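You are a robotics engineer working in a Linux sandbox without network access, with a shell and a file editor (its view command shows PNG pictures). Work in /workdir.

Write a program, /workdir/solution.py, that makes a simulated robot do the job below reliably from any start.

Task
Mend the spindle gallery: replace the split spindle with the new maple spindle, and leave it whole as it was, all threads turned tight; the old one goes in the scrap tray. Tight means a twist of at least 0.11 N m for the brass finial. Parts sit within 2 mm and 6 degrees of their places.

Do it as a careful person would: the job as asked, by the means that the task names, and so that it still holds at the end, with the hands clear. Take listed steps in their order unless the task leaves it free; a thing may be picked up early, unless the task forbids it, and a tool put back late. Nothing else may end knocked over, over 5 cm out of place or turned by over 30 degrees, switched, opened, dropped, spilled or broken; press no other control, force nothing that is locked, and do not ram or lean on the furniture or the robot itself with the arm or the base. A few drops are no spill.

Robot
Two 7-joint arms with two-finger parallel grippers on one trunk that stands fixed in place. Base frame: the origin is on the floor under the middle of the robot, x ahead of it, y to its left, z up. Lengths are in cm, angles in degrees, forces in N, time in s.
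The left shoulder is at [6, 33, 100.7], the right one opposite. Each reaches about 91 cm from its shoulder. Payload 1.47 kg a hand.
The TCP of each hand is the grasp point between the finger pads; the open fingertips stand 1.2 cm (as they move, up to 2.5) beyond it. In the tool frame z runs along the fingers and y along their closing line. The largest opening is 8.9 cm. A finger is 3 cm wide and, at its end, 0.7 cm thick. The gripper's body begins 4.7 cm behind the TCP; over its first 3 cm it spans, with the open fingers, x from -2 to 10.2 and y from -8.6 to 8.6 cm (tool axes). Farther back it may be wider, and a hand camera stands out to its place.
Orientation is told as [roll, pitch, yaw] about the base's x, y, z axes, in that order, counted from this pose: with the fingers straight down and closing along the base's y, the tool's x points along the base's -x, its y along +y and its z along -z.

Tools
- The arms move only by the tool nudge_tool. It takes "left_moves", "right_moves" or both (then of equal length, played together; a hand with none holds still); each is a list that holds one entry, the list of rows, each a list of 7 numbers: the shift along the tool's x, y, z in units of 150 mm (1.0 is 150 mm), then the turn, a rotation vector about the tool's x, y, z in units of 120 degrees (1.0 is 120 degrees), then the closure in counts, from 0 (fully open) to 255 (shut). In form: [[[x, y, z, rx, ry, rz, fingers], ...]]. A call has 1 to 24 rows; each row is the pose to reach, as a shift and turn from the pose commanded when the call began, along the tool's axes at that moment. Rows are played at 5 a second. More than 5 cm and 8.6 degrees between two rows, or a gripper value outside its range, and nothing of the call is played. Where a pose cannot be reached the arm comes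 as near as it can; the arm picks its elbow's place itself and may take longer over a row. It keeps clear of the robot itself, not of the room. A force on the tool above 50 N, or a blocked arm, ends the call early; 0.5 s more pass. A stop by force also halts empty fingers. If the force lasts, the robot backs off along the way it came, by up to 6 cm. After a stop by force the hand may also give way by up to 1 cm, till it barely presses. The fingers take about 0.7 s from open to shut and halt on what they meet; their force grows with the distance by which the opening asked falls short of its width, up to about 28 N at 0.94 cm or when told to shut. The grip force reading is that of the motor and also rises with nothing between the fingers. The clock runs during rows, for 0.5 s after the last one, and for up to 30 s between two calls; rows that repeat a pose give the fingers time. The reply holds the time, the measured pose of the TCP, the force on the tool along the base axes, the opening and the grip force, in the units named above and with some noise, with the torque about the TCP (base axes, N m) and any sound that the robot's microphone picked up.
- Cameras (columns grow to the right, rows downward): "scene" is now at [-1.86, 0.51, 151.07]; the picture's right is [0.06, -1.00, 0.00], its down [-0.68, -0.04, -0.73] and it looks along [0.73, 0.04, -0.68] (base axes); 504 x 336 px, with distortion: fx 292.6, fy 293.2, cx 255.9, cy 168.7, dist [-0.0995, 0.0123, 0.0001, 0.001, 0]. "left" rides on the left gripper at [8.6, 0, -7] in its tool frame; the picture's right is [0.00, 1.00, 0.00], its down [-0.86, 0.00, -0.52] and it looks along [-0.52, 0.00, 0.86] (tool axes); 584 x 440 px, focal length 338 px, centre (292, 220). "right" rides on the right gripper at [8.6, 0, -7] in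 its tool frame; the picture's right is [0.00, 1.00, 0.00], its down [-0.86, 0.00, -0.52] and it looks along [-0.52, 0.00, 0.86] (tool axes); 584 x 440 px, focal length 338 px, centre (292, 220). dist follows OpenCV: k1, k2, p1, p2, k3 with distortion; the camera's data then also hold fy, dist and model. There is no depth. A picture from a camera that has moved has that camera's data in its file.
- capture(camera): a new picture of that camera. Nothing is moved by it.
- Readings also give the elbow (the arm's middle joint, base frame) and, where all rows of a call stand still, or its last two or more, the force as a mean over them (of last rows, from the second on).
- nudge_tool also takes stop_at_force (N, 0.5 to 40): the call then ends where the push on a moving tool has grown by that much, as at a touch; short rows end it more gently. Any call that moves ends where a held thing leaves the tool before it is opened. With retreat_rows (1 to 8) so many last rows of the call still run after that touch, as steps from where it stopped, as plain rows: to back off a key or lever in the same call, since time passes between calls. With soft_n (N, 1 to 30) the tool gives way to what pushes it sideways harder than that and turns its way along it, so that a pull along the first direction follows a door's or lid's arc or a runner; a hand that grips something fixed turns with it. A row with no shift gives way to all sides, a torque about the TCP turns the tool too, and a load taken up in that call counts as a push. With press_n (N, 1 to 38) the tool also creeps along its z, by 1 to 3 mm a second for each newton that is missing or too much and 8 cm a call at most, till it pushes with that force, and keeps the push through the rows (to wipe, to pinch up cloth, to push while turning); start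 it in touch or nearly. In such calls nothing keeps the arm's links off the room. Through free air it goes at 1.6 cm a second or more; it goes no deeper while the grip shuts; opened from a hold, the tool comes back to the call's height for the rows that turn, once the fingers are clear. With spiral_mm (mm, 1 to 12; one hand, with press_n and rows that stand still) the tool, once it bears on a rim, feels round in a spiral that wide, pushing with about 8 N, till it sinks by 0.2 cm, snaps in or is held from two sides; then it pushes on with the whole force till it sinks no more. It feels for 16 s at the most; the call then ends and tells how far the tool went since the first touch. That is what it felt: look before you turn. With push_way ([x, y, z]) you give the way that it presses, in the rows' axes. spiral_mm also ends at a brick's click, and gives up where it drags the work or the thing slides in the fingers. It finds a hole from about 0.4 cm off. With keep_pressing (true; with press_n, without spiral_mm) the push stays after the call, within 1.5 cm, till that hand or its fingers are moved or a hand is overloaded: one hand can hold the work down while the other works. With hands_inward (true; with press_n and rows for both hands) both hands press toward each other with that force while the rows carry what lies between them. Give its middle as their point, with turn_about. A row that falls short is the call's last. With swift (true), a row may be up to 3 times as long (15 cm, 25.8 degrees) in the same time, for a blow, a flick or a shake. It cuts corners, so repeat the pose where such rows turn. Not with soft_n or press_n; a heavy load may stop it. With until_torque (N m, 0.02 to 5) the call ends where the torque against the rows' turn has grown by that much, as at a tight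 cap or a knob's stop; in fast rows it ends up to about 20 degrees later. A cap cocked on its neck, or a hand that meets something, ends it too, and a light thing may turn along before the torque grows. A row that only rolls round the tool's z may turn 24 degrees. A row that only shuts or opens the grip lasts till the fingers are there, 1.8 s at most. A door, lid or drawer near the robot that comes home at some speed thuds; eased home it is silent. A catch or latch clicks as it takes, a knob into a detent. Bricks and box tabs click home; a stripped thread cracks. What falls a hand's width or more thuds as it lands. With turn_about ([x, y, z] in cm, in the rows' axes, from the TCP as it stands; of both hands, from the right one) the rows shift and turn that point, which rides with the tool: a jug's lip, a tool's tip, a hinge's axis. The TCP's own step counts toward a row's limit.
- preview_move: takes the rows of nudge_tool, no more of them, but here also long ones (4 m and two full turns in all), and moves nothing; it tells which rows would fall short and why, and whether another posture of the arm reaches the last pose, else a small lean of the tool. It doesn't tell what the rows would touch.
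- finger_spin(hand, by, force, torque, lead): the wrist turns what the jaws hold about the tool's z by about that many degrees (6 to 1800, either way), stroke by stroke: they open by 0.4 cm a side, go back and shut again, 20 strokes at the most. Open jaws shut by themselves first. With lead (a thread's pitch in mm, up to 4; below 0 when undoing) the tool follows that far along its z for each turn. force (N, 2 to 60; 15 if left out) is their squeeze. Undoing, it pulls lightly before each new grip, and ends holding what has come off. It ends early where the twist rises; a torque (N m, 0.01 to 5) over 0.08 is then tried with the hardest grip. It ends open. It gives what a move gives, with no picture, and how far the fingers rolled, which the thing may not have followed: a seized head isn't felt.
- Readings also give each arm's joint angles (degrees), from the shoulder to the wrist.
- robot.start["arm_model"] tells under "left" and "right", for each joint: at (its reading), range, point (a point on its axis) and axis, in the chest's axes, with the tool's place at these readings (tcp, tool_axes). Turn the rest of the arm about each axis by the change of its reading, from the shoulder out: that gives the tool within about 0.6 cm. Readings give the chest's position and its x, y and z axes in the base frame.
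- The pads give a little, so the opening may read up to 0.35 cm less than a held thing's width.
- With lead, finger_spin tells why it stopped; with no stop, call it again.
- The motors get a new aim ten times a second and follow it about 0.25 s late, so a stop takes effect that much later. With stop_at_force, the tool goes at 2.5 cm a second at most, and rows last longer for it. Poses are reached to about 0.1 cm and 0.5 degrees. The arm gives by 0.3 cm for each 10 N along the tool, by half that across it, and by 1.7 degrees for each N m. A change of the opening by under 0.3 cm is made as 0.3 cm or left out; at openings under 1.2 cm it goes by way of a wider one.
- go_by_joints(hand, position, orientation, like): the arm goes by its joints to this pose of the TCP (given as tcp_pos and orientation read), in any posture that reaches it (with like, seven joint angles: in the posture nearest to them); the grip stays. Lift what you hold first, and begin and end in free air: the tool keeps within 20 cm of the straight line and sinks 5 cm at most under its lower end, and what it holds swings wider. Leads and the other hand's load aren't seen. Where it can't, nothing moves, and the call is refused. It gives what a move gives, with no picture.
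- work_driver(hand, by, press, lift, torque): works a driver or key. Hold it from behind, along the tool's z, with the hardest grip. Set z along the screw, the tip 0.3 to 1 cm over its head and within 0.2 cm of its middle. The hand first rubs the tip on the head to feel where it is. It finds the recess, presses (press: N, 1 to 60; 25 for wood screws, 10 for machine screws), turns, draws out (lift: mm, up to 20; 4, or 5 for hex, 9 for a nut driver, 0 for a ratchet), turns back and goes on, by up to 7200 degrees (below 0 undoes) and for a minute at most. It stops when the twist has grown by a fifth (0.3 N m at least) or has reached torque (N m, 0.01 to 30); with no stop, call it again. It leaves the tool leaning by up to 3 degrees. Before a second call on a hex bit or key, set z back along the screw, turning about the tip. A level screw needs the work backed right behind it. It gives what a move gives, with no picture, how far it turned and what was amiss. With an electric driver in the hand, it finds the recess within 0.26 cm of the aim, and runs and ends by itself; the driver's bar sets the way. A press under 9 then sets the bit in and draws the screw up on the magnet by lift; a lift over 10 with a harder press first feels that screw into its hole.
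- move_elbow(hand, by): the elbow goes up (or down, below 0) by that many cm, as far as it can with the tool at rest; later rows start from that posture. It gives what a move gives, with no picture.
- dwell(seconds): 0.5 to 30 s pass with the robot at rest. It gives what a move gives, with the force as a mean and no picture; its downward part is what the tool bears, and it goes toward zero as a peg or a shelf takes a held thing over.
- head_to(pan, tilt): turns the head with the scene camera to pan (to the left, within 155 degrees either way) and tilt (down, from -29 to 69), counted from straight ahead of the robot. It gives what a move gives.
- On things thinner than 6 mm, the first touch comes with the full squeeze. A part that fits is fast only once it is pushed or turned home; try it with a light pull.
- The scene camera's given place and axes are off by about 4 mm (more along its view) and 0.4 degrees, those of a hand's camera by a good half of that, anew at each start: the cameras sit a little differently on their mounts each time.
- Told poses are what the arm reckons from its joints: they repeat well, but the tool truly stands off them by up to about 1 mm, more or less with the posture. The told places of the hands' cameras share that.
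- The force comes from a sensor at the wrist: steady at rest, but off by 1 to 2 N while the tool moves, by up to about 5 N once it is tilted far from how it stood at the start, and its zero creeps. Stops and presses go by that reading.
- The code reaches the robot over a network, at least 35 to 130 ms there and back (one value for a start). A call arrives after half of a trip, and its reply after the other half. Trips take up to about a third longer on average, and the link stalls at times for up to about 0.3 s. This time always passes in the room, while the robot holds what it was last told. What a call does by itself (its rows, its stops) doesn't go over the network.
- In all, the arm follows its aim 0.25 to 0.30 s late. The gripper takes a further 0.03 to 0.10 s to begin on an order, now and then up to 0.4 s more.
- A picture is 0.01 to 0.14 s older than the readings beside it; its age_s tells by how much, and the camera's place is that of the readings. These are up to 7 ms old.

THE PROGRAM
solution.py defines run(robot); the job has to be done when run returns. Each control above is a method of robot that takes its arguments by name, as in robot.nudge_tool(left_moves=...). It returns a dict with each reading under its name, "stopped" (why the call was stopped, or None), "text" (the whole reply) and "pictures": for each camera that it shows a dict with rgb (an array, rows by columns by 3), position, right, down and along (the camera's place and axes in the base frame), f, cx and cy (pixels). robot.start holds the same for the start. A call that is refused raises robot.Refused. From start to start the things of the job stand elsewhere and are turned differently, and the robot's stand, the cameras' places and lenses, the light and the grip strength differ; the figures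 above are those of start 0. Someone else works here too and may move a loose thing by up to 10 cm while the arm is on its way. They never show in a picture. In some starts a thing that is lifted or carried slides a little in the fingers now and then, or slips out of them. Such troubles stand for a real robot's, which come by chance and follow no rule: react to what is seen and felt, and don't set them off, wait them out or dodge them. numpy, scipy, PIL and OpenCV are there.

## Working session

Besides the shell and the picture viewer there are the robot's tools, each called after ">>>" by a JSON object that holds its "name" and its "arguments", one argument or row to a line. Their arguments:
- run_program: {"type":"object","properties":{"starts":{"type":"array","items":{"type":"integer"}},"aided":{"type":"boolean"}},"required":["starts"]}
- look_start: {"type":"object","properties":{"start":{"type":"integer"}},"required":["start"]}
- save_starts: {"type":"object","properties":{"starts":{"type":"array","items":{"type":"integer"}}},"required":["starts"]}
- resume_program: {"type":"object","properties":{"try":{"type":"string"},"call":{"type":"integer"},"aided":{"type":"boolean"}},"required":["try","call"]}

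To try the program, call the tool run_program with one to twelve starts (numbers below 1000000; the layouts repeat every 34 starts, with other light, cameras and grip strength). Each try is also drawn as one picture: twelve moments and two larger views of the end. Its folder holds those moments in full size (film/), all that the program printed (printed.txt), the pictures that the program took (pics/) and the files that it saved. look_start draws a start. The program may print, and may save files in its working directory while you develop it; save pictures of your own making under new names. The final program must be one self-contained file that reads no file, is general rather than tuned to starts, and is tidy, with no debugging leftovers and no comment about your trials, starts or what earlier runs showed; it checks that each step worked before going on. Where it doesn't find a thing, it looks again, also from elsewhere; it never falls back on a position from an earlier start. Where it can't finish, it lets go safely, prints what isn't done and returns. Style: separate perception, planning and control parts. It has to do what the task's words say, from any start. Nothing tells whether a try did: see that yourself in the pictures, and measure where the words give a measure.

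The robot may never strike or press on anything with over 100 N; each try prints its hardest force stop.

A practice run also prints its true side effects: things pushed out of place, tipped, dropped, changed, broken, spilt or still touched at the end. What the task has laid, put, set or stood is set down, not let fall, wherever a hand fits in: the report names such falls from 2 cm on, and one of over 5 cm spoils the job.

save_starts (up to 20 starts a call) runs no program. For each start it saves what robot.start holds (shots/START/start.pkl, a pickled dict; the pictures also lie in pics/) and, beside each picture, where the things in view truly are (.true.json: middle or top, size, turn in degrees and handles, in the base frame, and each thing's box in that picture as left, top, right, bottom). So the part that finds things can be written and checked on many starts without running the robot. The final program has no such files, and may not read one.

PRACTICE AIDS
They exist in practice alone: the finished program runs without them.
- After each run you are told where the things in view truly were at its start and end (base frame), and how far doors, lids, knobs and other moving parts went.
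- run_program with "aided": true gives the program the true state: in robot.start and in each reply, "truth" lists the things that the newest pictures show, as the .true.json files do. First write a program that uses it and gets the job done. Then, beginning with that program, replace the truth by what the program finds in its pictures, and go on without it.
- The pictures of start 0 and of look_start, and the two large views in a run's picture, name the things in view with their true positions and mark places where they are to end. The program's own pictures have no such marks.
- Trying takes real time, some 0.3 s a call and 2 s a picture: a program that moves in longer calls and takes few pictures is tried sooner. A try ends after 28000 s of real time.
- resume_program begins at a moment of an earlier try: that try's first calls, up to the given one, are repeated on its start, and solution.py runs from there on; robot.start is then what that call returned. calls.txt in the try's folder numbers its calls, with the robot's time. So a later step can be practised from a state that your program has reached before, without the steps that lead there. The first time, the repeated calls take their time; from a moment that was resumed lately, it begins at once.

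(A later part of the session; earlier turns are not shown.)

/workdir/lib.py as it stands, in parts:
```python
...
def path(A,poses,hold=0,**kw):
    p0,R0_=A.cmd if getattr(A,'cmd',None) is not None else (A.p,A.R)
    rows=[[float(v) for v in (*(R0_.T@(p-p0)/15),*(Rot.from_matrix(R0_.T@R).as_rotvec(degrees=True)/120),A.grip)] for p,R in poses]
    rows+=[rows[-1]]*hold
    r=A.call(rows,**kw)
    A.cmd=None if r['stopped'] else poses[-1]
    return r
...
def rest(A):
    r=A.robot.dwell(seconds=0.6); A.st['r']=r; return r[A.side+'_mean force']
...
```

View /workdir/pics/a.png

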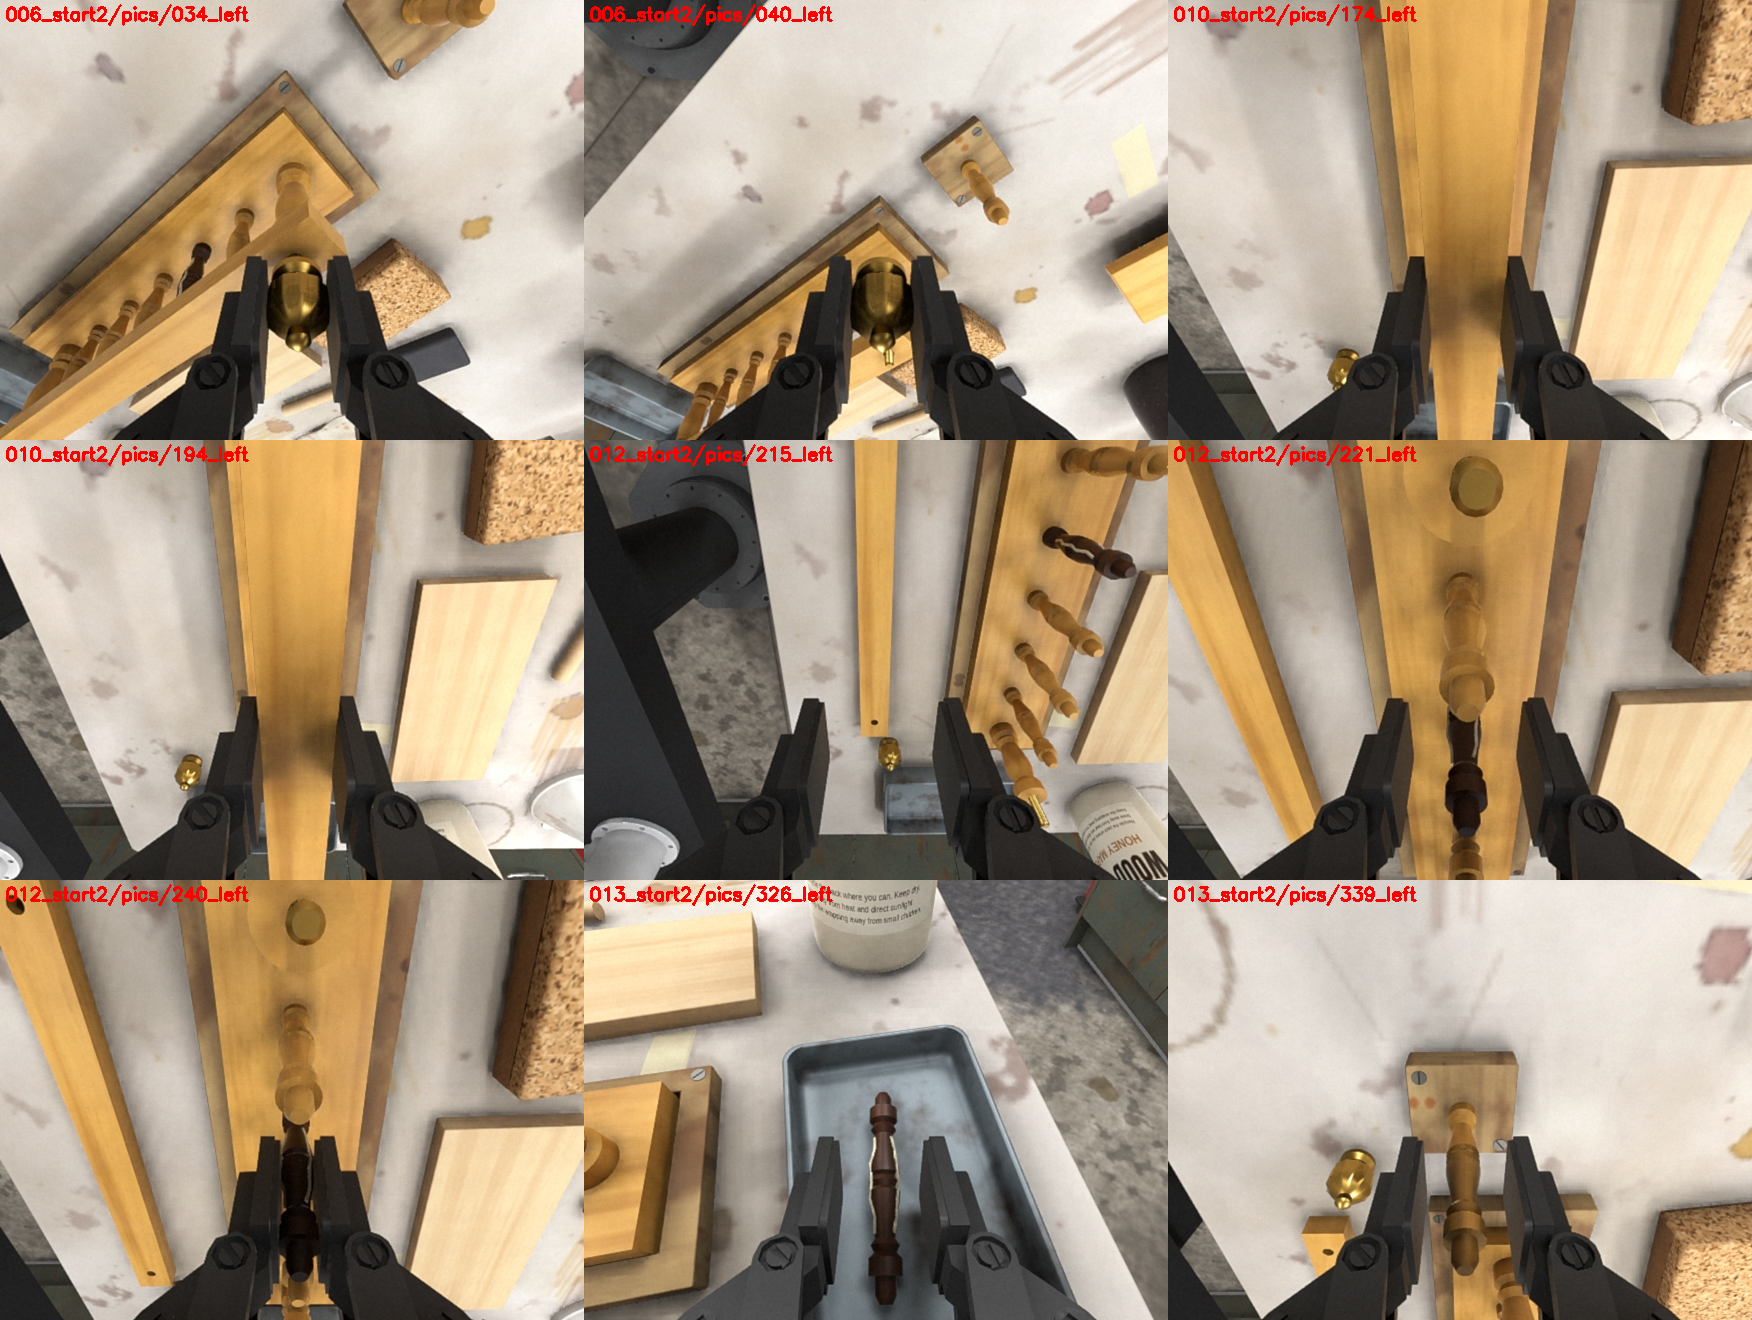

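```bash
cd /workdir && ls runs/016_start2 runs/015_start0; head -c 5000 runs/015_start0/printed.txt; echo ......; head -c 3000 runs/016_start2/printed.txt
```

```text
runs/015_start0:
calls.txt
film
film.png
pics
printed.txt
solution.py

runs/016_start2:
calls.txt
film
film.png
pics
printed.txt
solution.py
goj t 5.5 [55.06, 19.97, 107.97] [-0.1, -0.1, -89.8] F [0.1, -0.2, -0.2] T [0.03, 0.01, 0.01] w 8.88 0.2 q [22.3, 5.9, -8.1, 91.4, 1.0, 82.8, 104.4] None
first [-0.05  0.07  0.12  0.1  -0.2  -0.4 ]
 rest [-0.06  0.02  0.05 -0.   -0.2  -0.4 ]
 rest [-0.05  0.03  0.04 -0.   -0.2  -0.4 ]
 again [-0.04  0.02  0.02 -0.    0.3   0.1 ]
 again [-0.02 -0.01  0.03  0.   -0.3   0.1 ]
 again [ 0.    0.   -0.03  0.   -0.2   0.1 ]
 again [ 0.01  0.01 -0.05 -0.    0.3   0.1 ]
 down [ 0.03  0.01 -0.03 -0.    0.3   0.1 ] [-0.3, 0.0, -0.1]
 down [ 0.03  0.01 -0.07 -0.    0.3   0.1 ] [-0.4, -0.1, -0.2]
 down [ 0.06 -0.01 -0.07 -0.    0.3   0.1 ] [-0.2, -0.4, -0.1]
 x+.03 [ 0.06 -0.01 -0.05 -0.    0.3   0.1 ]
 x+.03 [ 0.06 -0.01 -0.05 -0.    0.3   0.1 ]
 x+.03 [ 0.16  0.   -0.07 -0.    0.3   0.1 ]
 x+.03 [ 0.15  0.   -0.08 -0.    0.3   0.1 ]
 x-.03 [ 0.15  0.   -0.08 -0.    0.3   0.1 ]
 x-.03 [ 0.15  0.   -0.08 -0.    0.3   0.1 ]
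 x-.03 [ 0.05  0.   -0.07 -0.    0.3   0.1 ]
 x-.03 [ 0.05  0.   -0.07 -0.    0.3   0.1 ]
first [ 0.01  0.    0.04  0.1  -0.   -0.4 ]
 rest [-0.01 -0.02  0.08  0.1  -0.1  -0.4 ]
 rest [-0.01 -0.02  0.07  0.1  -0.1  -0.4 ]
 again [-0.05 -0.02 -0.04  0.1  -0.1   0.1 ]
 again [ 0.09 -0.01 -0.01  0.1  -0.1   0.1 ]
 again [-0.01 -0.02 -0.04 -0.4   0.4   0.1 ]
 again [-0.05  0.01  0.07  0.1  -0.1   0.1 ]
 down [-0.01 -0.02  0.    0.1   0.    0.1 ] [-0.5, -0.2, -0.2]
 down [ 0.   -0.03  0.1   0.1  -0.1   0.1 ] [-0.3, -0.1, -0.3]
 down [ 0.03  0.01  0.06  0.1  -0.1   0.1 ] [-0.1, 0.2, 0.1]
 x+.03 [ 0.03  0.02  0.06  0.1  -0.1   0.1 ]
 x+.03 [ 0.03  0.02  0.06  0.1  -0.1   0.1 ]
 x+.03 [ 0.03  0.02  0.06  0.1  -0.1   0.1 ]
 x+.03 [ 0.11  0.03  0.06  0.1  -0.1   0.1 ]
 x-.03 [ 0.11  0.02  0.06  0.1  -0.1   0.1 ]
 x-.03 [ 0.02  0.01  0.06  0.1  -0.1   0.1 ]
 x-.03 [ 0.02  0.01  0.05  0.1  -0.1   0.1 ]
 x-.03 [ 0.02  0.01  0.05  0.1  -0.1   0.1 ]
first [-0.03  0.03  0.07  0.1  -0.1   0.1 ]
 rest [-0.03  0.03  0.06  0.1  -0.1   0.1 ]
 rest [-0.03  0.03  0.06  0.1  -0.1   0.1 ]
 again [-0.03  0.01 -0.06  0.1  -0.1  -0.4 ]
 again [0.07 0.07 0.09 0.1  0.4  0.1 ]
 again [-0.02 -0.08 -0.05  0.1  -0.1   0.1 ]
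 again [-0.04  0.01 -0.03 -0.4  -0.1   0.1 ]
 down [-0.01  0.02 -0.06 -0.4  -0.1   0.1 ] [-0.5, -0.6, -0.4]
 down [ 0.01  0.    0.02 -0.4  -0.1   0.1 ] [-0.1, 0.0, -0.3]
 down [ 0.    0.03 -0.02 -0.4  -0.1   0.1 ] [-0.4, 0.0, 0.0]
 x+.03 [ 0.    0.03 -0.01 -0.4  -0.1   0.1 ]
 x+.03 [ 0.    0.03 -0.01 -0.4  -0.1   0.1 ]
 x+.03 [ 0.11  0.03  0.01 -0.4  -0.1   0.1 ]
 x+.03 [ 0.11  0.03  0.   -0.4  -0.1   0.1 ]
 x-.03 [ 0.11  0.03  0.   -0.4  -0.1   0.1 ]
 x-.03 [ 0.11  0.03  0.   -0.4  -0.1   0.1 ]
 x-.03 [-0.01  0.02 -0.01 -0.4  -0.1   0.1 ]
 x-.03 [ 0.    0.02  0.01 -0.4  -0.1   0.1 ]
......
0 [0.0, -0.1, 179.9] [0.31, 0.04, -0.08] [0.01, 0.0, -0.01] 2.2 
    [('gallery ', [54.9, 11.1, 90.3], -90.0, 0), ('brass fi', [46.0, 30.1, 81.7], -142.0, 0), ('brass fi', [54.9, -1.7, 93.3], 166.0, 0)]
1 [-0.2, 0.0, 179.9] [0.34, 0.05, -0.03] [-0.04, 0.05, -0.03] 2.2 
2 [0.0, 0.1, 179.8] [0.2, -0.15, 0.17] [-0.02, 0.07, 0.0] 2.2 
3 [-0.1, -0.1, -180.0] [0.04, -0.14, 0.0] [-0.02, -0.03, -0.02] 2.2 
4 [-0.1, 0.0, 179.8] [0.31, -0.61, 0.12] [-0.03, 0.01, -0.02] 2.2 
5 [-0.1, 0.0, 179.9] [2.03, 0.41, 2.79] [-0.04, -0.11, -0.02] 2.2 
6 [-0.1, -0.1, 179.8] [0.4, -0.1, 0.15] [-0.01, -0.01, -0.03] 2.2 
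    [('gallery ', [54.9, 11.1, 90.3], -90.0, 0), ('brass fi', [46.0, 30.1, 81.7], -142.0, 0), ('brass fi', [54.9, -1.7, 93.1], 163.0, 0)]
7 [0.0, -0.1, 180.0] [0.36, -0.05, 0.1] [-0.08, 0.02, -0.03] 2.2 
8 [0.0, -0.2, 179.9] [0.12, -0.43, -0.01] [-0.09, -0.02, 0.0] 2.2 
9 [0.0, 0.1, 180.0] [0.18, 0.11, 0.14] [-0.04, -0.04, -0.01] 2.2 
10 [0.0, -0.1, 179.8] [0.04, 0.03, 0.08] [-0.06, -0.02, 0.01] 2.2 
11 [-0.1, -0.1, 179.8] [0.63, 0.05, 0.0] [-0.03, 0.05, -0.02] 2.24 
12 [-0.1, -0.1, 180.0] [0.19, 0.19, -0.12] [-0.03, 0.0, -0.02] 2.24 
    [('gallery ', [54.9, 11.1, 90.3], -90.0, 0), ('brass fi', [46.0, 30.1, 81.7], -142.0, 0), ('brass fi', [54.9, -1.7, 92.9], 163.0, 0)]
13 [-0.2, -0.1, 179.9] [0.39, 0.11, -0.12] [-0.05, 0.02, -0.01] 2.24 
14 [-0.1, -0.1, 179.8] [0.01, 0.13, 0.14] [-0.02, -0.01, -0.02] 2.24 
15 [-0.1, -0.1, 180.0] [0.03, 0.14, -0.25] [-0.03, -0.04, -0.01] 2.24 
16 [0.0, -0.2, 179.7] [0.23, -1.15, 0.17] [-0.15, -0.02, -0.02] 2.24 
17 [-0.1, 0.1, -180.0] [0.35, 0.1, -0.02] [-0.04, 0.04, -0.03] 2.24 
18 [-0.1, -0.2, -99.8] None [-0.11, 0.0, -0.06] 2.24 stopped in row 7 (right hand): the torque grew by the amount asked; the commanded pose is 
    [('gallery ', [55.0, 11.1, 90.3], -90.0, 0), ('brass fi', [46.0, 30.1, 81.7], -142.0, 0), ('brass fi', [54.9, -1.7, 92.7], -117.0, 0)]
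[-0.1, -0.1, -101.6] [0.15, 1.73, 1.75] [-0.03, 0.05, 0.05] 2.24 26.2 []
[-0.2, -0.1, -103.5] [-0.32, 2.92, 2.23] [-0.02, -0.03, 0.06] 2.24 25.8 []
[-0.2, 0.0, -105.7] [-0.26, 2.27, 2.72] [-0.03, 0.03, 0.08] 2.24 25.6 []
[-0.2, 0.1, -107.8] [-0.7, 2.0, 2.59] [-0.04, 0.02, 0.07] 2.2 25.5 []
[-0.3, 0.1, -109.8] [-0.87, 2.12, 2.9] [-0.06, 0.02, 0.1] 2.2 25.7 []
    [('gallery ', [55.0, 11.1, 90.3], -90.0, 0), ('brass fi', [46.0, 30.1, 81.7], -142.0, 0), ('brass fi', [54.9, -1.7, 92.7], -126.0, 0)]
[-0.3, 0.1, -111.5] [-0.89, 2.06, 2.86] [-0.04, 0.02, 0.1] 2.2 25.6 []
[-0.2, 0.0, -113.6] [-0.39, 1.65, 2.52] [-0.09, -0.01, 0.12] 2.2 26.1 []
[-0.2, 0.0, -115.5] [-0.43, 1.46, 2.77] [-0.01, 0.06, 0.12] 2.2 26.0 []
[-0.2, 0.0, -117.4] [-0.92, 1.37, 2.95] [-0.01, 0.02, 0.13] 2.2 25.5 []
[-0.2, 0.0, -119.7] [-0.96, 1.5, 2.95] [-0.01, 0.0, 0.15] 2.2 25.8 []
    [('gallery ', [55.0, 11.1, 90.3], -90.0, 0), ('brass fi', [46.0, 30.1, 81.7], -142.0, 0), ('brass fi', [54.9, -1.7, 92.7], -133.0, 0)]
[-0.3, 0.0, -121.5] [-1.17, 1.75, 2.95] [-0.16, -0.02, 0.2] 2.24 25.8 []
[-0.3, 0.0, -12
```

```bash
cd /workdir && head -c 3500 runs/014_start2/printed.txt; echo; head -c 1500 runs/014_start2/calls.txt
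```

```text
 t 840.6 [43.37, 11.1, 82.53] [0.2, -0.1, -89.9] F [-0.8, 0.1, -0.6] T [-0.15, -0.06, -0.07] w 2.6 25.7 q [19.7, 6.2, 10.6, 135.7, -1.9, 38.0, 121.9] None
 t 849.3 [54.93, 10.86, 94.42] [0.2, -0.1, -89.8] F [-0.5, 0.2, -0.1] T [0.06, -0.06, 0.04] w 2.6 25.9 q [16.9, 13.8, 8.2, 103.7, -2.1, 62.4, 116.0] stopped in row 12 (left hand): the force on the tool changed by as much as was asked; the commanded pose now lies on the row's line, as far along as the tool got
[([54.9, 10.8, 92.6], -90.0, 0)]
[([45.7, 11.1, 81.3], -90.0, 90)]
 t 862.5 [45.94, 30.02, 82.96] [0.0, 0.3, -89.9] F [-0.5, -0.2, -0.7] T [0.02, -0.07, -0.02] w 2.24 25.5 q [5.9, 0.2, -1.5, 142.0, -0.5, 37.7, 94.9] None
[([46.0, 30.2, 96.0], -142.0, 0), ([44.9, -6.0, 81.7], -76.0, 0)]
(0, 0) [54.94 23.72 93.63] F [-0.6, 0.1, -0.6] True [([54.9, 23.8, 93.6], -142.0, 0), ([44.9, -6.0, 81.7], -76.0, 0)]
[ 0.07  0.   -0.1 ]
(0.1, 0) [55.04 23.78 93.36] F [-0.1, 0.0, -1.0] True [([55.0, 23.9, 93.3], -142.0, 0), ([44.9, -6.0, 81.7], -76.0, 0)]
[-0.12  0.94 -1.58]
(0, 0.1) [54.93 23.89 94.13] F [-0.6, 0.8, -0.9] True [([55.0, 24.0, 94.1], -140.0, 2), ([44.9, -6.0, 81.7], -76.0, 0)]
[-0.22 -0.17  0.09]
(-0.15, 0) [54.83 23.72 94.11] F [1.2, 0.5, -0.6] True [([54.9, 23.8, 94.1], -140.0, 2), ([44.9, -6.0, 81.7], -76.0, 0)]
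[-0.19 -1.25  0.66]
(0, -0.15) [54.93 23.54 94.12] F [-0.2, 0.1, -0.7] True [([54.9, 23.6, 94.1], -140.0, 2), ([44.9, -6.0, 81.7], -76.0, 0)]
[-0.04 -0.12  0.01]
(0.2, 0) [55.12 23.68 94.1 ] F [-0.7, -0.3, -0.4] True [([55.1, 23.8, 94.1], -139.0, 2), ([44.9, -6.0, 81.7], -76.0, 0)]
[-0.1   0.1  -0.95]
(0, 0.2) [54.87 23.95 94.1 ] F [0.1, -0.6, 0.0] True [([54.9, 24.0, 94.1], -139.0, 2), ([44.9, -6.0, 81.7], -76.0, 0)]
[-1.05  1.61 -2.57]
(0, 0) [54.88 23.72 94.24] F [-0.4, 0.4, -1.6] True [([54.9, 23.8, 94.3], -138.0, 3), ([44.9, -6.0, 81.7], -76.0, 0)]
[ 0.7  -2.57 -3.3 ]
 t 924.0 [54.92, 23.72, 95.28] [0.1, -0.3, -90.1] F [-0.4, 0.0, -0.8] T [0.02, -0.05, -0.02] w 2.24 26.6 q [8.2, 6.0, 2.5, 112.2, 0.0, 61.7, 100.6] stopped in row 7 (left hand): the force on the tool changed by as much as was asked; the commanded pose now lies on the row's line, as far along as the tool got

1 2.2 s nudge_tool
2 2.3 s capture
3 3.3 s nudge_tool
4 4.1 s nudge_tool
5 4.2 s capture
6 6.6 s nudge_tool
7 6.7 s capture
8 8.7 s nudge_tool
9 8.7 s capture
10 8.8 s capture
11 32.7 s finger_spin
12 32.8 s capture
13 69.7 s finger_spin
14 69.7 s capture
15 106.9 s finger_spin
16 107.0 s capture
17 143.7 s finger_spin
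18 143.8 s capture
19 180.8 s finger_spin
20 180.8 s capture
21 216.8 s finger_spin
22 216.9 s capture
23 217.8 s nudge_tool
24 240.2 s finger_spin
25 240.3 s capture
26 240.4 s capture
27 241.2 s nudge_tool
28 241.2 s capture
29 241.3 s capture
30 242.7 s nudge_tool
31 242.7 s capture
32 242.8 s capture
33 244.2 s nudge_tool
34 246.4 s nudge_tool
35 246.4 s capture
36 248.1 s nudge_tool
37 248.1 s capture
38 249.1 s nudge_tool
39 249.2 s capture
40 251.0 s nudge_tool
41 252.7 s nudge_tool
42 257.5 s go_by_joints
43 258.9 s nudge_tool
44 259.0 s capture
45 260.0 s nudge_tool
46 260.8 s nudge_tool
47 327.2 s finger_spin
48 327.2 s capture
49 401.5 s finger_spin
50 401.5 s capture
51 404.4 s nudge_tool
52 407.6 s nudge_tool
53 408.4 s nudge_tool
54 410.0 s nudge_tool
55 413.6 s nudge_tool
56 415.5 s nudge_tool
57 415.5 s capture
58 417.3 s nudge_tool
59 418.9 s nudge_tool
60 419.0 s capture
61 422.0 s nudge_tool
62 423.8 s nudge_tool
63 427.4 s nudge_tool
64 429.3 s nudge_tool
65 429.3 s capture
66 431.2 s nudge_tool
67 432.8 s nudge_tool
68 432.8 s capture
69 436.0 s nudge_tool
70 437.9 s nudge_tool
71 441.5 s nudge_tool
72 443.3 s nudge_tool
73 443.3 s capture
```

```bash
mkdir -p /workdir/src && cd /workdir/src && cat > geometry.py <<'E'
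"""Mend the spindle gallery: swap the split spindle for the new one and screw the rail down again.

Lengths are in cm, angles in degrees, forces in N and torques in N m, all in the base frame.
"""
import cv2
import numpy as np
from scipy.spatial.transform import Rotation


class Trouble(Exception):
    """A step could not be done."""


# --------------------------------------------------------------------------------------
# Geometry
# --------------------------------------------------------------------------------------

UP = np.array([0.0, 0.0, 1.0])
FINGERS_DOWN = np.diag([-1.0, 1.0, -1.0])


def turn(axis, degrees):
    return Rotation.from_euler(axis, degrees, degrees=True).as_matrix()


def wrap(degrees, period=360.0):
    return (degrees + period / 2) % period - period / 2


def bearing(vector):
    return float(np.degrees(np.arctan2(vector[1], vector[0])))


def unit(vector):
    return vector / np.maximum(np.linalg.norm(vector, axis=-1, keepdims=True), 1e-9)


class Pose:
    """A tool pose: fingers down, leaned about their closing line, then turned about the vertical."""

    def __init__(self, p, yaw, lean=0.0):
        self.p, self.yaw, self.lean = np.array(p, float), float(yaw), float(lean)
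        self.R = turn("z", yaw) @ turn("y", lean) @ FINGERS_DOWN

    @classmethod
    def holding(cls, point, yaw, lean=0.0, depth=0.0):
        """The pose that has `point` at `depth` beyond the TCP."""
        return cls(point - cls(point, yaw, lean).R[:, 2] * depth, yaw, lean)

    def shifted(self, shift):
        return Pose(self.p + shift, self.yaw, self.lean)

    def raised(self, by):
        return self.shifted(UP * by)

    def at_height(self, z):
        return self.raised(z - self.p[2])

    def toward(self, other, part):
        return Pose(self.p + part * (other.p - self.p), self.yaw + part * (other.yaw - self.yaw),
                    self.lean + part * (other.lean - self.lean))


E
cat > control.py <<'E'
# --------------------------------------------------------------------------------------
# Control
# --------------------------------------------------------------------------------------

SHUT = 255
MAX_ROWS = 24


def counts_for(width):
    return int(np.clip(round((8.6 - width) * 30.4), 0, SHUT))


class Hand:
    """One arm with its gripper. `pose` is the pose it was last sent to."""

    def __init__(self, robot, side):
        self.robot, self.side = robot, side
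        self.reply = robot.start
        self.counts = 0
        self.pose = Pose(self.read("tcp_pos"), 180.0)
        self._resync()

    def read(self, name):
        return np.array(self.reply[f"{self.side}_{name}"], float)

    @property
    def width(self):
        return float(self.read("width"))

    def measured(self):
        return self.read("tcp_pos"), turn("xyz", self.read("orientation")) @ FINGERS_DOWN

    def _resync(self):
        """Take the measured pose for the commanded one, as it is after a stop."""
        p, R = self.origin = self.measured()
        yaw = self.pose.yaw + wrap(bearing(R[:, 1]) - 90 - self.pose.yaw)
        self.pose = Pose(p, yaw, np.degrees(np.arctan2(-R[2, 0], -R[2, 2])) * -1)

    def play(self, poses, **options):
        """Go through `poses`, one a row. False if the robot stopped on the way."""
        for first in range(0, len(poses), MAX_ROWS):
            part = poses[first:first + MAX_ROWS]
            p, R = self.origin
            rows = [[*(R.T @ (pose.p - p) / 15),
                     *(Rotation.from_matrix(R.T @ pose.R).as_rotvec(degrees=True) / 120), self.counts]
                    for pose in part]
            moves = {f"{self.side}_moves": [[[float(v) for v in row] for row in rows]]}
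            self.reply = self.robot.nudge_tool(**moves, **options)
            self.pose, self.origin = part[-1], (part[-1].p, part[-1].R)
            if self.reply["stopped"]:
                self._resync()
                return False
        return True

    def line(self, goal, step=3.0, **options):
        """Go straight to `goal` in rows of at most `step`."""
        start = self.pose
        angle = np.hypot(goal.yaw - start.yaw, goal.lean - start.lean)
        rows = int(np.ceil(max(np.linalg.norm(goal.p - start.p) / step, angle / 7.5, 1)))
        return self.play([start.toward(goal, k / rows) for k in range(1, rows + 1)], **options)

    def settle(self, goal):
        """Go to `goal` in free air and take out what the arm reads itself to be off."""
        if not self.line(goal):
            return False
        for _ in range(4):
            p, R = self.measured()
            angles = Rotation.from_matrix(R @ goal.R.T).as_rotvec(degrees=True)
            if np.abs(p - goal.p)[:2].max() < 0.055 and abs(p[2] - goal.p[2]) < 0.1 and np.abs(angles).max() < 0.3:
                break
            self.origin = p, R
            if not self.play([goal]):
                return False
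        return np.linalg.norm(self.read("tcp_pos") - goal.p) < 0.3

    def by_joints(self, goal, like):
        angles = Rotation.from_matrix(goal.R @ FINGERS_DOWN).as_euler("xyz", degrees=True)
        self.reply = self.robot.go_by_joints(hand=self.side, position=goal.p.tolist(),
                                             orientation=angles.tolist(), like=like)
        self.pose = goal
        self._resync()

    def open(self, width):
        self.counts = counts_for(width)
        self.play([self.pose])

    def shut(self):
        self.counts = SHUT
        self.play([self.pose])

    def wrench(self, seconds=0.5):
        """Force and torque at rest."""
        self.reply = self.robot.dwell(seconds=seconds)
        return self.read("mean force"), self.read("wrist_torque")

    def creep(self, z, limit, zero, step=0.1):
        """Step up or down to height `z`. False where the force against that grows beyond `limit`."""
        way = np.sign(z - self.pose.p[2])
        while way * (z - self.pose.p[2]) > 1e-6:
            if not self.play([self.pose.raised(way * min(step, abs(z - self.pose.p[2])))]):
                return False
            if -way * (self.read("ft_force") - zero)[2] > limit and -way * (self.wrench()[0] - zero)[2] > limit:
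                return False
        return True


E
cd .. && python3 - <<'E'
import sys; sys.path.insert(0,'src')
from geometry import *
P=Pose([0,0,0],200,25); R=P.R
print(bearing(R[:,1])-90, np.degrees(np.arctan2(-R[2,0],-R[2,2]))*-1, R)
for w in (8.88,5.08,4.33,3.68,2.8,2.28,1.4): print(w,(8.6-w)*30.4)
E
```

```text
-160.0 25.0 [[ 0.85165074  0.34202014  0.39713126]
 [ 0.30997552 -0.93969262  0.14454396]
 [ 0.42261826  0.         -0.90630779]]
8.88 -8.512000000000034
5.08 107.00799999999998
4.33 129.808
3.68 149.56799999999998
2.8 176.32
2.28 192.128
1.4 218.87999999999997
```

```bash
cd /workdir/src && sed -i 's/np.degrees(np.arctan2(-R\[2, 0\], -R\[2, 2\])) \* -1/np.degrees(np.arctan2(R[2, 0], -R[2, 2]))/' control.py && cat > aided.py <<'E'
SHOULDER = {"left": np.array([6.0, 33.0, 100.7]), "right": np.array([6.0, -33.0, 100.7])}
def stretch(side, pose):
    z = pose.R[:, 2]
    v = pose.p - 24.68 * z - SHOULDER[side]
    along = v @ z
    return float(np.hypot(along, np.linalg.norm(v - along * z) - 7.6))
def reachable(side, *poses): return all(stretch(side, p) <= 63.3 for p in poses)
def heading(side, p): return bearing(np.array(p) - SHOULDER[side])
def within_reach(side, pose):
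    while not reachable(side, pose):
        pose = pose.shifted(0.25 * unit((SHOULDER[side] - pose.p) * [1, 1, 0]))
    return pose
def depth_for(lean):
    l = np.radians(lean); return 2.52 - (1.3 - 1.5 * np.sin(l)) / np.cos(l)
def plan_turning(ball):
    for lean, span in ((0, 240), (10, 120), (15, 120), (15, 90), (20, 90), (25, 90)):
        for side in sorted(SHOULDER, key=lambda s: np.linalg.norm(ball - SHOULDER[s])):
            mid = 180 + heading(side, ball)
            g = lambda a: Pose.holding(ball, mid + a, lean, depth_for(lean))
            if reachable(side, g(0).raised(4), g(span / 2).raised(1.5)):
                return side, mid, lean, span
import pickle, time
class Job:
    def __init__(s, robot):
        s.robot = robot; s.h = {k: Hand(robot, k) for k in SHOULDER}; s.log = []; s.T = []; s.note(robot.start)
    def note(s, r): s.T = r['truth']
    def look(s, cam, tag):
        r = s.robot.capture(camera=cam); s.note(r)
        pic = dict(r['pictures'][cam]); 
        h = s.h.get(cam)
        s.log.append(dict(tag=tag, cam=cam, pic=pic, truth=r['truth'], t=r['time_s'], **({k: r[cam + '_' + k] for k in ('tcp_pos', 'orientation', 'width', 'joint angles')} if h else {})))
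        return r
    def get(s, name, near=None):
        c = [t for t in s.T if t['name'] == name and 'centre' in t]
        if not c: raise Trouble('no ' + name)
        if near is not None: c.sort(key=lambda t: np.linalg.norm(np.array(t['centre']) - near))
        return np.array(c[0]['centre'], float), c[0]
    def held(s, h, name, tag):
        s.look(h.side, tag)
        try: c, t = s.get(name, h.pose.p)
        except Trouble: print('  !!', tag, name, 'not in view; w', h.width); raise
        p, R = h.measured(); l = R.T @ (c - p)
        print('  ', tag, name, 't', h.reply['time_s'], 'in hand', l.round(2), 'yaw', t['yaw'], 'tilt', t['tilt'], 'w', h.width, h.read('gripper_force'))
        if h.width < 0.8: raise Trouble('lost ' + name)
        return c
    def home(s, side):
        h = s.h[side]; sg = 1 if side == 'left' else -1
        return Pose([42, 45 * sg, 110], 180 + 18 * sg)
    def go(s, h, pose, exact=False):
        ok = h.settle(pose) if exact else h.line(pose)
        if not ok or np.linalg.norm(h.read('tcp_pos') - pose.p) > 0.4:
            print(h.reply['text']); raise Trouble('move failed %s' % pose.p)
    def over(s, h, pose, z, exact=True):
        """up, across, down"""
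        if h.pose.p[2] < z - 0.05: s.go(h, within_reach(h.side, h.pose.at_height(z)))
        s.go(h, within_reach(h.side, pose.at_height(max(z, pose.p[2]))))
        s.go(h, pose, exact)
    def use(s, side):
        for k, o in s.h.items():
            if k != side and np.linalg.norm(o.pose.p - s.home(k).p) > 1: s.over(o, s.home(k), 99, False)
        return s.h[side]
    def stroke(s, h, grip, a, b, z0, z1):
        n = int(np.ceil(abs(b - a) / (20 if grip(0, 0).lean == 0 else 7.5)))
        return [grip(a + (b - a) * k / n, z0 + (z1 - z0) * k / n) for k in range(1, n + 1)]
    def finial_off(s, ball, park):
        side, mid, lean, span = plan_turning(ball); h = s.use(side); print('finial', ball, side, mid, lean, span)
        s.over(h, within_reach(side, Pose(s.G * [1, 1, 0] + [-7, (ball[1] - s.G[1]) * 0.6, 103], mid, 31)), 99, False); s.look(side, 'overview')
        for a in (90, 0, -90):
            s.over(h, within_reach(side, Pose(ball + [0, 0, 5.8], mid + a)), 98.5, False); s.look(side, 'survey')
        ball = s.get('brass finial', ball)[0]
        grip = lambda a, dz: Pose.holding(ball + UP * dz, mid + a, lean, depth_for(lean))
        s.over(h, grip(0, 4), 98, False); h.open(4.3); s.look(side, 'hover finial')
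        s.go(h, grip(0, 0), True); h.play(s.stroke(h, grip, 0, -span / 2, 0, 0)); h.settle(grip(-span / 2, 0))
        zero = h.wrench()[0]; z = 0; turned = 0
        while True:
            h.shut(); w = h.width
            ok = h.play(s.stroke(h, grip, -span / 2, span / 2, z, z + span / 3600)); z += span / 3600; turned += span
            print('  off', turned, ok, w, h.read('ft_force') - zero, h.read('wrist_torque'), (h.read('tcp_pos') - h.pose.p).round(2))
            if not ok: print(h.reply['text']); raise Trouble('stroke')
            if turned >= 2160:
                if h.creep(h.pose.p[2] + 0.9, 2.2, zero): break
                print('  still threaded', h.pose.p, h.read('ft_force') - zero); h.line(grip(span / 2, z))
                if turned > 3000: raise Trouble('stuck')
            h.open(3.7); h.play(s.stroke(h, grip, span / 2, -span / 2, z, z))
        s.held(h, 'brass finial', 'finial free')
        h.play(s.stroke(h, grip, span / 2, 0, z + 0.9, z + 0.9)); s.go(h, grip(0, 4)); s.held(h, 'brass finial', 'finial lifted')
        yaw = 270 if side == 'left' else 90
        down = Pose.holding(park, yaw, lean, depth_for(lean))
        s.over(h, down.raised(2), 97.8); s.held(h, 'brass finial', 'finial over park')
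        zero = h.wrench()[0]; s.go(h, down.raised(0.4)); print('  down', h.creep(down.p[2] - 0.5, 1.5, zero), h.pose.p[2] - down.p[2])
        h.open(4.3); s.go(h, down.raised(5)); s.look(side, 'finial parked'); print('  parked', s.get('brass finial', park)[1])
        return side, mid, lean, span
    def finial_on(s, ball, park, plan):
        side, mid, lean, span = plan; h = s.use(side)
        yaw = 270 if side == 'left' else 90
        s.over(h, within_reach(side, Pose(ball + [0, 0, 5.8], mid)), 98.5, False); s.look(side, 'stud')
        c = s.get('gallery rail')[0]; ball = np.array([c[0], c[1] + 12.8 * np.sign(ball[1] - c[1]), ball[2]])
        s.over(h, Pose.holding(park + UP * 6, yaw, lean, depth_for(lean)), 98.5); s.look(side, 'find finial')
        c, t = s.get('brass finial', park); print('  finial at', c - park, t['tilt'])
        down = Pose.holding(c, yaw, lean, depth_for(lean))
        h.open(4.3); s.go(h, down.raised(4)); s.go(h, down, True); h.shut(); s.go(h, down.raised(2)); s.held(h, 'brass finial', 'finial picked')
        grip = lambda a, dz: Pose.holding(ball + UP * dz, mid + a, lean, depth_for(lean))
        s.over(h, grip(0, 4), 97.8, False); s.go(h, grip(0, 2)); h.play(s.stroke(h, grip, 0, span / 2, 2, 2)); h.settle(grip(span / 2, 1.8))
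        c = s.held(h, 'brass finial', 'finial over stud')
        zero = h.wrench()[0]
        h.creep(grip(0, 0.2).p[2], 1.5, zero); z = h.pose.p[2] - grip(0, 0).p[2]; print('  on stud', z, h.read('ft_force') - zero)
        s.held(h, 'brass finial', 'finial on stud')
        if z > 0.8: raise Trouble('finial not in')
        turned = 0
        while turned < 3000:
            z1 = max(z - span / 3600, 0)
            ok = h.play(s.stroke(h, grip, span / 2, -span / 2, z, z1), **({'until_torque': 0.07} if turned + span > 1700 else {})); z = z1; turned += span
            print('  on', turned, ok, h.width, h.read('ft_force') - zero, h.read('wrist_torque'), (h.read('tcp_pos') - h.pose.p).round(2))
            if not ok: print(h.reply['stopped'], h.pose.yaw - mid); break
            h.open(3.7); h.play(s.stroke(h, grip, -span / 2, span / 2, z, z)); h.shut()
        a = h.pose.yaw - mid; h.open(3.7); back = 30 * np.floor((span / 2 - a) / 30); back = min(back, 90)
        h.play(s.stroke(h, grip, a, a + back + 0.01, 0, 0)); a += back
        T0 = np.mean([h.wrench()[1][2] for _ in range(4)]); h.shut()
        for k in range(15):
            a -= 4; h.play([grip(a, 0)]); T = np.mean([h.wrench()[1][2] for _ in range(3)]) - T0
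            print('   tight', round(a), round(T, 3), h.read('mean force') - zero)
            if T > 0.15: break
        h.open(4.3); h.play(s.stroke(h, grip, a, 0, 0, 0)); s.go(h, grip(0, 4)); s.look(side, 'finial on'); print('  ', s.get('brass finial', ball)[1])
    def run(s):
        for side, h in s.h.items():
            sg = 1 if side == 'left' else -1; home = s.home(side)
            h.by_joints(home, [-18.0, 15, 0, 100, 0, 65, 0])
            print(side, h.read('joint angles'))
        s.look('scene', 'scene')
        s.G = G = s.get('gallery rail')[0]; g = G * [1, 1, 0]
        balls = [g + [0, y, 92.7] for y in (-12.8, 12.8)]; parks = [g + [-11.5, y, 81.7] for y in (-19, 19)]
        plans = [s.finial_off(b, p) for b, p in zip(balls, parks)]
        side = 'left' if reachable('left', Pose(g + [0, 0, 95.5], 270)) else 'right'; h = s.use(side); yaw = 270 if side == 'left' else 90
        print('rail', side)
        s.over(h, within_reach(side, Pose(g + [0, 0, 98], yaw)), 98); s.look(side, 'hover rail')
        c = s.get('gallery rail')[0]; seat = Pose(c + [0, 0, 1.9], yaw)
        h.open(4.5); s.go(h, seat.raised(3)); s.go(h, seat, True); zero = h.wrench()[0]; h.shut(); print('  grip', h.read('ft_force') - zero, h.read('wrist_torque'))
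        print('  lift', h.creep(seat.p[2] + 2.6, 3, zero, 0.2), h.read('ft_force') - zero); s.go(h, seat.raised(3.2)); s.held(h, 'gallery rail', 'rail lifted')
        down = Pose(g + [-11.5, 0, 82.6], yaw); s.over(h, down.raised(2), seat.p[2] + 3.2); s.held(h, 'gallery rail', 'rail over park')
        zero = h.wrench()[0]; s.go(h, down.raised(0.4)); print('  down', h.creep(down.p[2] - 0.5, 1.5, zero), h.pose.p[2] - down.p[2])
        h.open(4.5); s.go(h, down.raised(5)); s.look(side, 'rail parked')
        # split spindle
        h = s.use('left'); s.over(h, within_reach('left', Pose(g + [-8, 6, 100], 270)), 96, False); s.look('left', 'spindles')
        sock = s.get('split spindle')[0]; seat2 = Pose(sock + [0, 0, 2.6], 270)
        s.over(h, within_reach('left', seat2.raised(7)), 95.5); s.look('left', 'hover split'); h.open(3.4); s.go(h, seat2.raised(4.6)); s.go(h, seat2, True)
        zero = h.wrench()[0]; h.shut(); print('  lift', h.creep(seat2.p[2] + 1.2, 3, zero, 0.2)); s.go(h, seat2.raised(2.2)); s.held(h, 'split spindle', 'split lifted')
        s.go(h, seat2.shifted([-9, 0, 2.2])); s.held(h, 'split spindle', 'split out')
        tray = g + [-3, -24.5, 80.4]
        hd = -10 if reachable('left', Pose.holding(tray + [4.5, 0, 9], 170, 62, 7)) else -25
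        way = turn('z', hd) @ [1, 0, 0]
        s.go(h, within_reach('left', Pose(g + [-10, 0, 102], 250))); s.go(h, Pose(g + [-12, -12, 102], 180 + hd, 40)); s.held(h, 'split spindle', 'split carried')
        s.go(h, Pose.holding(tray + way * 4.5 + UP * 8, 180 + hd, 62, 7)); s.held(h, 'split spindle', 'split over tray')
        c = s.get('scrap tray')[0]; print('  tray', c - tray); tray = np.array([c[0], c[1], 80.4])
        down = Pose.holding(tray + way * 4.5, 180 + hd, 62, 7); s.go(h, down.raised(4)); s.go(h, down.raised(0.8)); zero = h.wrench()[0]
        print('  down', h.creep(down.p[2] - 0.3, 1.5, zero, 0.15), h.pose.p[2] - down.p[2]); h.open(3.0); s.go(h, down.raised(9)); s.look('left', 'in tray'); print('  ', s.get('split spindle')[1])
        s.go(h, Pose(g + [-12, -12, 102], 180 + hd, 40)); s.go(h, Pose(g + [-12, 5, 101], 230, 10))
        spare = g + [-3, 23.5, 85.1]
        s.over(h, within_reach('left', Pose(spare + [-3, 0, 12], 180)), 99, False); s.look('left', 'spare')
        s.over(h, Pose(spare + [0, 0, 9.6], 270), 97); s.look('left', 'hover spare'); c, t = s.get('new maple spindle'); print('  spare', c - spare, t['tilt'])
        pick = Pose(c + [0, 0, 2.6], 270); h.open(3.4); s.go(h, pick.raised(4.6)); s.go(h, pick, True); zero = h.wrench()[0]; h.shut()
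        print('  lift', h.creep(pick.p[2] + 1.2, 3, zero, 0.2)); s.go(h, pick.raised(3.4)); s.held(h, 'new maple spindle', 'spare lifted')
        s.go(h, h.pose.shifted([-6, 0, 0])); s.go(h, seat2.shifted([-9, 0, 2.4])); s.held(h, 'new maple spindle', 'spare carried')
        s.go(h, seat2.raised(2.2)); s.go(h, seat2.raised(1.4), True); s.held(h, 'new maple spindle', 'spare over socket')
        zero = h.wrench()[0]; h.creep(seat2.p[2] - 0.4, 1.5, zero); print('  seated', h.pose.p[2] - seat2.p[2], h.read('ft_force') - zero); s.held(h, 'new maple spindle', 'spare seated')
        if h.pose.p[2] - seat2.p[2] > 0.4: raise Trouble('spindle not in')
        h.open(3.4); s.go(h, within_reach('left', seat2.raised(7))); s.look('left', 'spare in'); print('  ', s.get('new maple spindle')[1])
        h = s.use(side); down = Pose(g + [-11.5, 0, 82.6], yaw)
        s.over(h, within_reach(side, Pose(g + [0, 0, 98], yaw)), 96); s.look(side, 'studs')
        s.over(h, down.raised(14), 96); s.look(side, 'find rail'); c, t = s.get('gallery rail'); print('  rail', c - down.p, t['yaw'], t['tilt'])
        down = Pose(c + [0, 0, 1.9], yaw); h.open(4.5); s.go(h, down.raised(3)); s.go(h, down, True); h.shut(); s.go(h, down.raised(2)); s.held(h, 'gallery rail', 'rail picked')
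        s.over(h, seat.raised(2.8), seat.p[2] + 3.2); s.held(h, 'gallery rail', 'rail over studs')
        zero = h.wrench()[0]; h.creep(seat.p[2] - 0.4, 2, zero); print('  seated', h.pose.p[2] - seat.p[2], h.read('ft_force') - zero, h.read('wrist_torque')); s.held(h, 'gallery rail', 'rail seated')
        if h.pose.p[2] - seat.p[2] > 0.3: raise Trouble('rail not on')
        h.open(4.5); s.go(h, within_reach(side, seat.raised(6))); s.look(side, 'rail on')
        for b, p, plan in list(zip(balls, parks, plans))[::-1]: s.finial_on(b, p, plan)
        s.use(None if False else 'left'); s.use('right'); s.look('scene', 'end')
def run(robot):
    np.set_printoptions(precision=2, suppress=True)
    j = Job(robot)
    try: j.run()
    except Trouble as e:
        print('TROUBLE', e)
        for c in ('left', 'right', 'scene'): j.look(c, 'trouble'); print([(t['name'], t.get('centre'), t.get('yaw'), t.get('tilt')) for t in j.T if t['name'] != 'maple spindle'])
    finally: pickle.dump(j.log, open('log.pkl', 'wb'))
E
cat geometry.py control.py aided.py > ../solution.py
```

```text
(no output)
```

>>> {"name": "run_program", "arguments": {
  "starts": [0],
  "aided": true
}}

```text
start 0: the program crashed; ended at 7 s after 3 calls; force stops 0; side effects: none; picture: runs/018_start0/film.png
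truly, at the start (base frame, cm): maple spindle middle [70.0, 19.5, 86.1], turned -90.0 degrees; new maple spindle middle [67.0, 34.5, 85.1], turned -90.0 degrees; maple spindle middle [70.0, 11.0, 86.1], turned -90.0 degrees; maple spindle middle [70.0, 6.7, 86.1], turned -90.0 degrees; maple spindle middle [70.0, 2.5, 86.1], turned -90.0 degrees; gallery rail middle [70.0, 11.0, 90.3], turned -90.0 degrees; brass finial middle [70.0, 23.8, 92.7], turned -90.0 degrees; brass finial middle [70.0, -1.8, 92.7], turned -90.0 degrees; split spindle middle [70.0, 15.2, 86.1], turned -90.0 degrees; scrap tray top [67.0, -13.5, 80.4], turned -90.0 degrees; gallery base middle [70.0, 11.0, 86.3], turned -90.0 degrees
truly, at the end (base frame, cm): maple spindle middle [70.0, 19.5, 86.1], turned -90.0 degrees; new maple spindle middle [67.0, 34.5, 85.1], turned -90.0 degrees; maple spindle middle [70.0, 11.0, 86.1], turned -90.0 degrees; maple spindle middle [70.0, 6.7, 86.1], turned -90.0 degrees; maple spindle middle [70.0, 2.5, 86.1], turned -90.0 degrees; gallery rail middle [70.0, 11.0, 90.3], turned -90.0 degrees; brass finial middle [70.0, 23.8, 92.7], turned -90.0 degrees; brass finial middle [70.0, -1.8, 92.7], turned -90.0 degrees; split spindle middle [70.0, 15.2, 86.1], turned -90.0 degrees; scrap tray top [67.0, -13.5, 80.4], turned -90.0 degrees
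left [-18.5 -18.8   0.  114.1   0.1  84.7  -0.3]
right [-18.4 -18.9  -0.1 114.2  -0.1  84.5   0. ]
Traceback (most recent call last):
  File "solution.py", line 349, in run
    try: j.run()
         ~~~~~^^
  File "solution.py", line 298, in run
    s.look('scene', 'scene')
    ~~~~~~^^^^^^^^^^^^^^^^^^
  File "solution.py", line 200, in look
    s.log.append(dict(tag=tag, cam=cam, pic=pic, truth=r['truth'], t=r['time_s'], **({k: r[cam + '_' + k] for k in ('tcp_pos', 'orientation', 'width', 'joint angles')} if h else {})))
                                                                     ~^^^^^^^^^^
KeyError: 'time_s'
```

```bash
cd /workdir/src && python3 - <<'E'
s=open('aided.py').read()
s=s.replace("t=r['time_s'], **({k: r[cam + '_' + k]","**({k: h.reply[cam + '_' + k]")
open('aided.py','w').write(s)
E
cat geometry.py control.py aided.py > ../solution.py
```

```text
(no output)
```

>>> {"name": "run_program", "arguments": {
  "starts": [0],
  "aided": true
}}

```text
start 0: the program ran to its end; ended at 12 s after 7 calls; force stops 0; side effects: none; picture: runs/019_start0/film.png
truly, at the start (base frame, cm): maple spindle middle [70.0, 19.5, 86.1], turned -90.0 degrees; new maple spindle middle [67.0, 34.5, 85.1], turned -90.0 degrees; maple spindle middle [70.0, 11.0, 86.1], turned -90.0 degrees; maple spindle middle [70.0, 6.7, 86.1], turned -90.0 degrees; maple spindle middle [70.0, 2.5, 86.1], turned -90.0 degrees; gallery rail middle [70.0, 11.0, 90.3], turned -90.0 degrees; brass finial middle [70.0, 23.8, 92.7], turned -90.0 degrees; brass finial middle [70.0, -1.8, 92.7], turned -90.0 degrees; split spindle middle [70.0, 15.2, 86.1], turned -90.0 degrees; scrap tray top [67.0, -13.5, 80.4], turned -90.0 degrees; gallery base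 middle [70.0, 11.0, 86.3], turned -90.0 degrees
truly, at the end (base frame, cm): maple spindle middle [70.0, 19.5, 86.1], turned -90.0 degrees; new maple spindle middle [67.0, 34.5, 85.1], turned -90.0 degrees; maple spindle middle [70.0, 11.0, 86.1], turned -90.0 degrees; maple spindle middle [70.0, 6.7, 86.1], turned -90.0 degrees; maple spindle middle [70.0, 2.5, 86.1], turned -90.0 degrees; gallery rail middle [70.0, 11.0, 90.3], turned -90.0 degrees; brass finial middle [70.0, 23.8, 92.7], turned -90.0 degrees; brass finial middle [70.0, -1.8, 92.7], turned -90.0 degrees; split spindle middle [70.0, 15.2, 86.1], turned -90.0 degrees; scrap tray top [67.0, -13.5, 80.4], turned -90.0 degrees; gallery base middle [70.0, 11.0, 86.3], turned -90.0 degrees; scrap tray middle [67.0, -13.5, 81.2], turned -90.0 degrees; raw test board middle [83.5, 2.5, 80.7], turned -88.0 degrees; honey dye bottle middle [85.5, -15.5, 89.9], turned -110.0 degrees; sanding block middle [83.5, 21.0, 81.5], turned -82.0 degrees; foam brush middle [93.0, 14.2, 80.7], turned 82.0 degrees
 110.03]
left_orientation: [0.0, 0.0, -161.9]
left_ft_force: [0.0, -0.2, 0.4]
left_wrist_torque: [0.04, -0.02, 0.01]
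left_width: 8.88
left_gripper_force: 0.1
left_joint angles: [-18.4, -18.9, -0.1, 114.1, 0.0, 84.7, -0.4]
left_elbow: [1.69, 31.61, 130.1]
right_tcp_pos: [62.63, 3.64, 103.14]
right_orientation: [-0.2, 30.9, -153.9]
right_ft_force: [0.0, -0.2, 0.1]
right_wrist_torque: [0.05, -0.01, -0.01]
right_width: 8.88
right_gripper_force: 0.0
right_joint angles: [10.1, 19.5, 27.2, 95.3, -20.6, 37.8, 20.5]
right_elbow: [19.61, -28.11, 126.8]
right joints allow a turn about the tool's z of: [170.0, -210.0]
chest position: [0.03, 0.01, 100.69]
chest axes: [[1.0, 0.0, 0.0], [0.0, 1.0, 0.0], [0.0, 0.0, 1.0]]
head pan, tilt: [3.5, 43.2]
TROUBLE move failed [ 63.     3.32 103.  ]
[('new maple spindle', [67.0, 34.5, 85.1], -90.0, 0), ('gallery rail', [70.0, 11.0, 90.3], -90.0, 0), ('brass finial', [70.0, 23.8, 92.7], -90.0, 0), ('brass finial', [70.0, -1.8, 92.7], -90.0, 0), ('split spindle', [70.0, 15.2, 86.1], -90.0, 0), ('scrap tray', None, -90.0, None), ('gallery base', [70.0, 11.0, 86.3], -90.0, 0), ('scrap tray', [67.0, -13.5, 81.2], -90.0, 0), ('lid', [85.5, -15.5, 99.3], -110.0, 0), ('raw test board', [83.5, 2.5, 80.7], -88.0, 0), ('honey dye bottle', [85.5, -15.5, 89.9], -110.0, 0), ('sanding block', [83.5, 21.0, 81.5], -82.0, 0)]
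[('new maple spindle', [67.0, 34.5, 85.1], -90.0, 0), ('gallery rail', [70.0, 11.0, 90.3], -90.0, 0), ('brass finial', [70.0, 23.8, 92.7], -90.0, 0), ('brass finial', [70.0, -1.8, 92.7], -90.0, 0), ('split spindle', [70.0, 15.2, 86.1], -90.0, 0), ('scrap tray', None, -90.0, None), ('gallery base', [70.0, 11.0, 86.3], -90.0, 0), ('scrap tray', [67.0, -13.5, 81.2], -90.0, 0), ('lid', [85.5, -15.5, 99.3], -110.0, 0), ('raw test board', [83.5, 2.5, 80.7], -88.0, 0), ('honey dye bottle', [85.5, -15.5, 89.9], -110.0, 0), ('sanding block', [83.5, 21.0, 81.5], -82.0, 0)]
[('new maple spindle', [67.0, 34.5, 85.1], -90.0, 0), ('gallery rail', [70.0, 11.0, 90.3], -90.0, 0), ('brass finial', [70.0, 23.8, 92.7], -90.0, 0), ('brass finial', [70.0, -1.8, 92.7], -90.0, 0), ('split spindle', [70.0, 15.2, 86.1], -90.0, 0), ('scrap tray', None, -90.0, None), ('gallery base', [70.0, 11.0, 86.3], -90.0, 0), ('scrap tray', [67.0, -13.5, 81.2], -90.0, 0), ('raw test board', [83.5, 2.5, 80.7], -88.0, 0), ('honey dye bottle', [85.5, -15.5, 89.9], -110.0, 0), ('sanding block', [83.5, 21.0, 81.5], -82.0, 0), ('foam brush', [93.0, 14.2, 80.7], 82.0, 0)]
```

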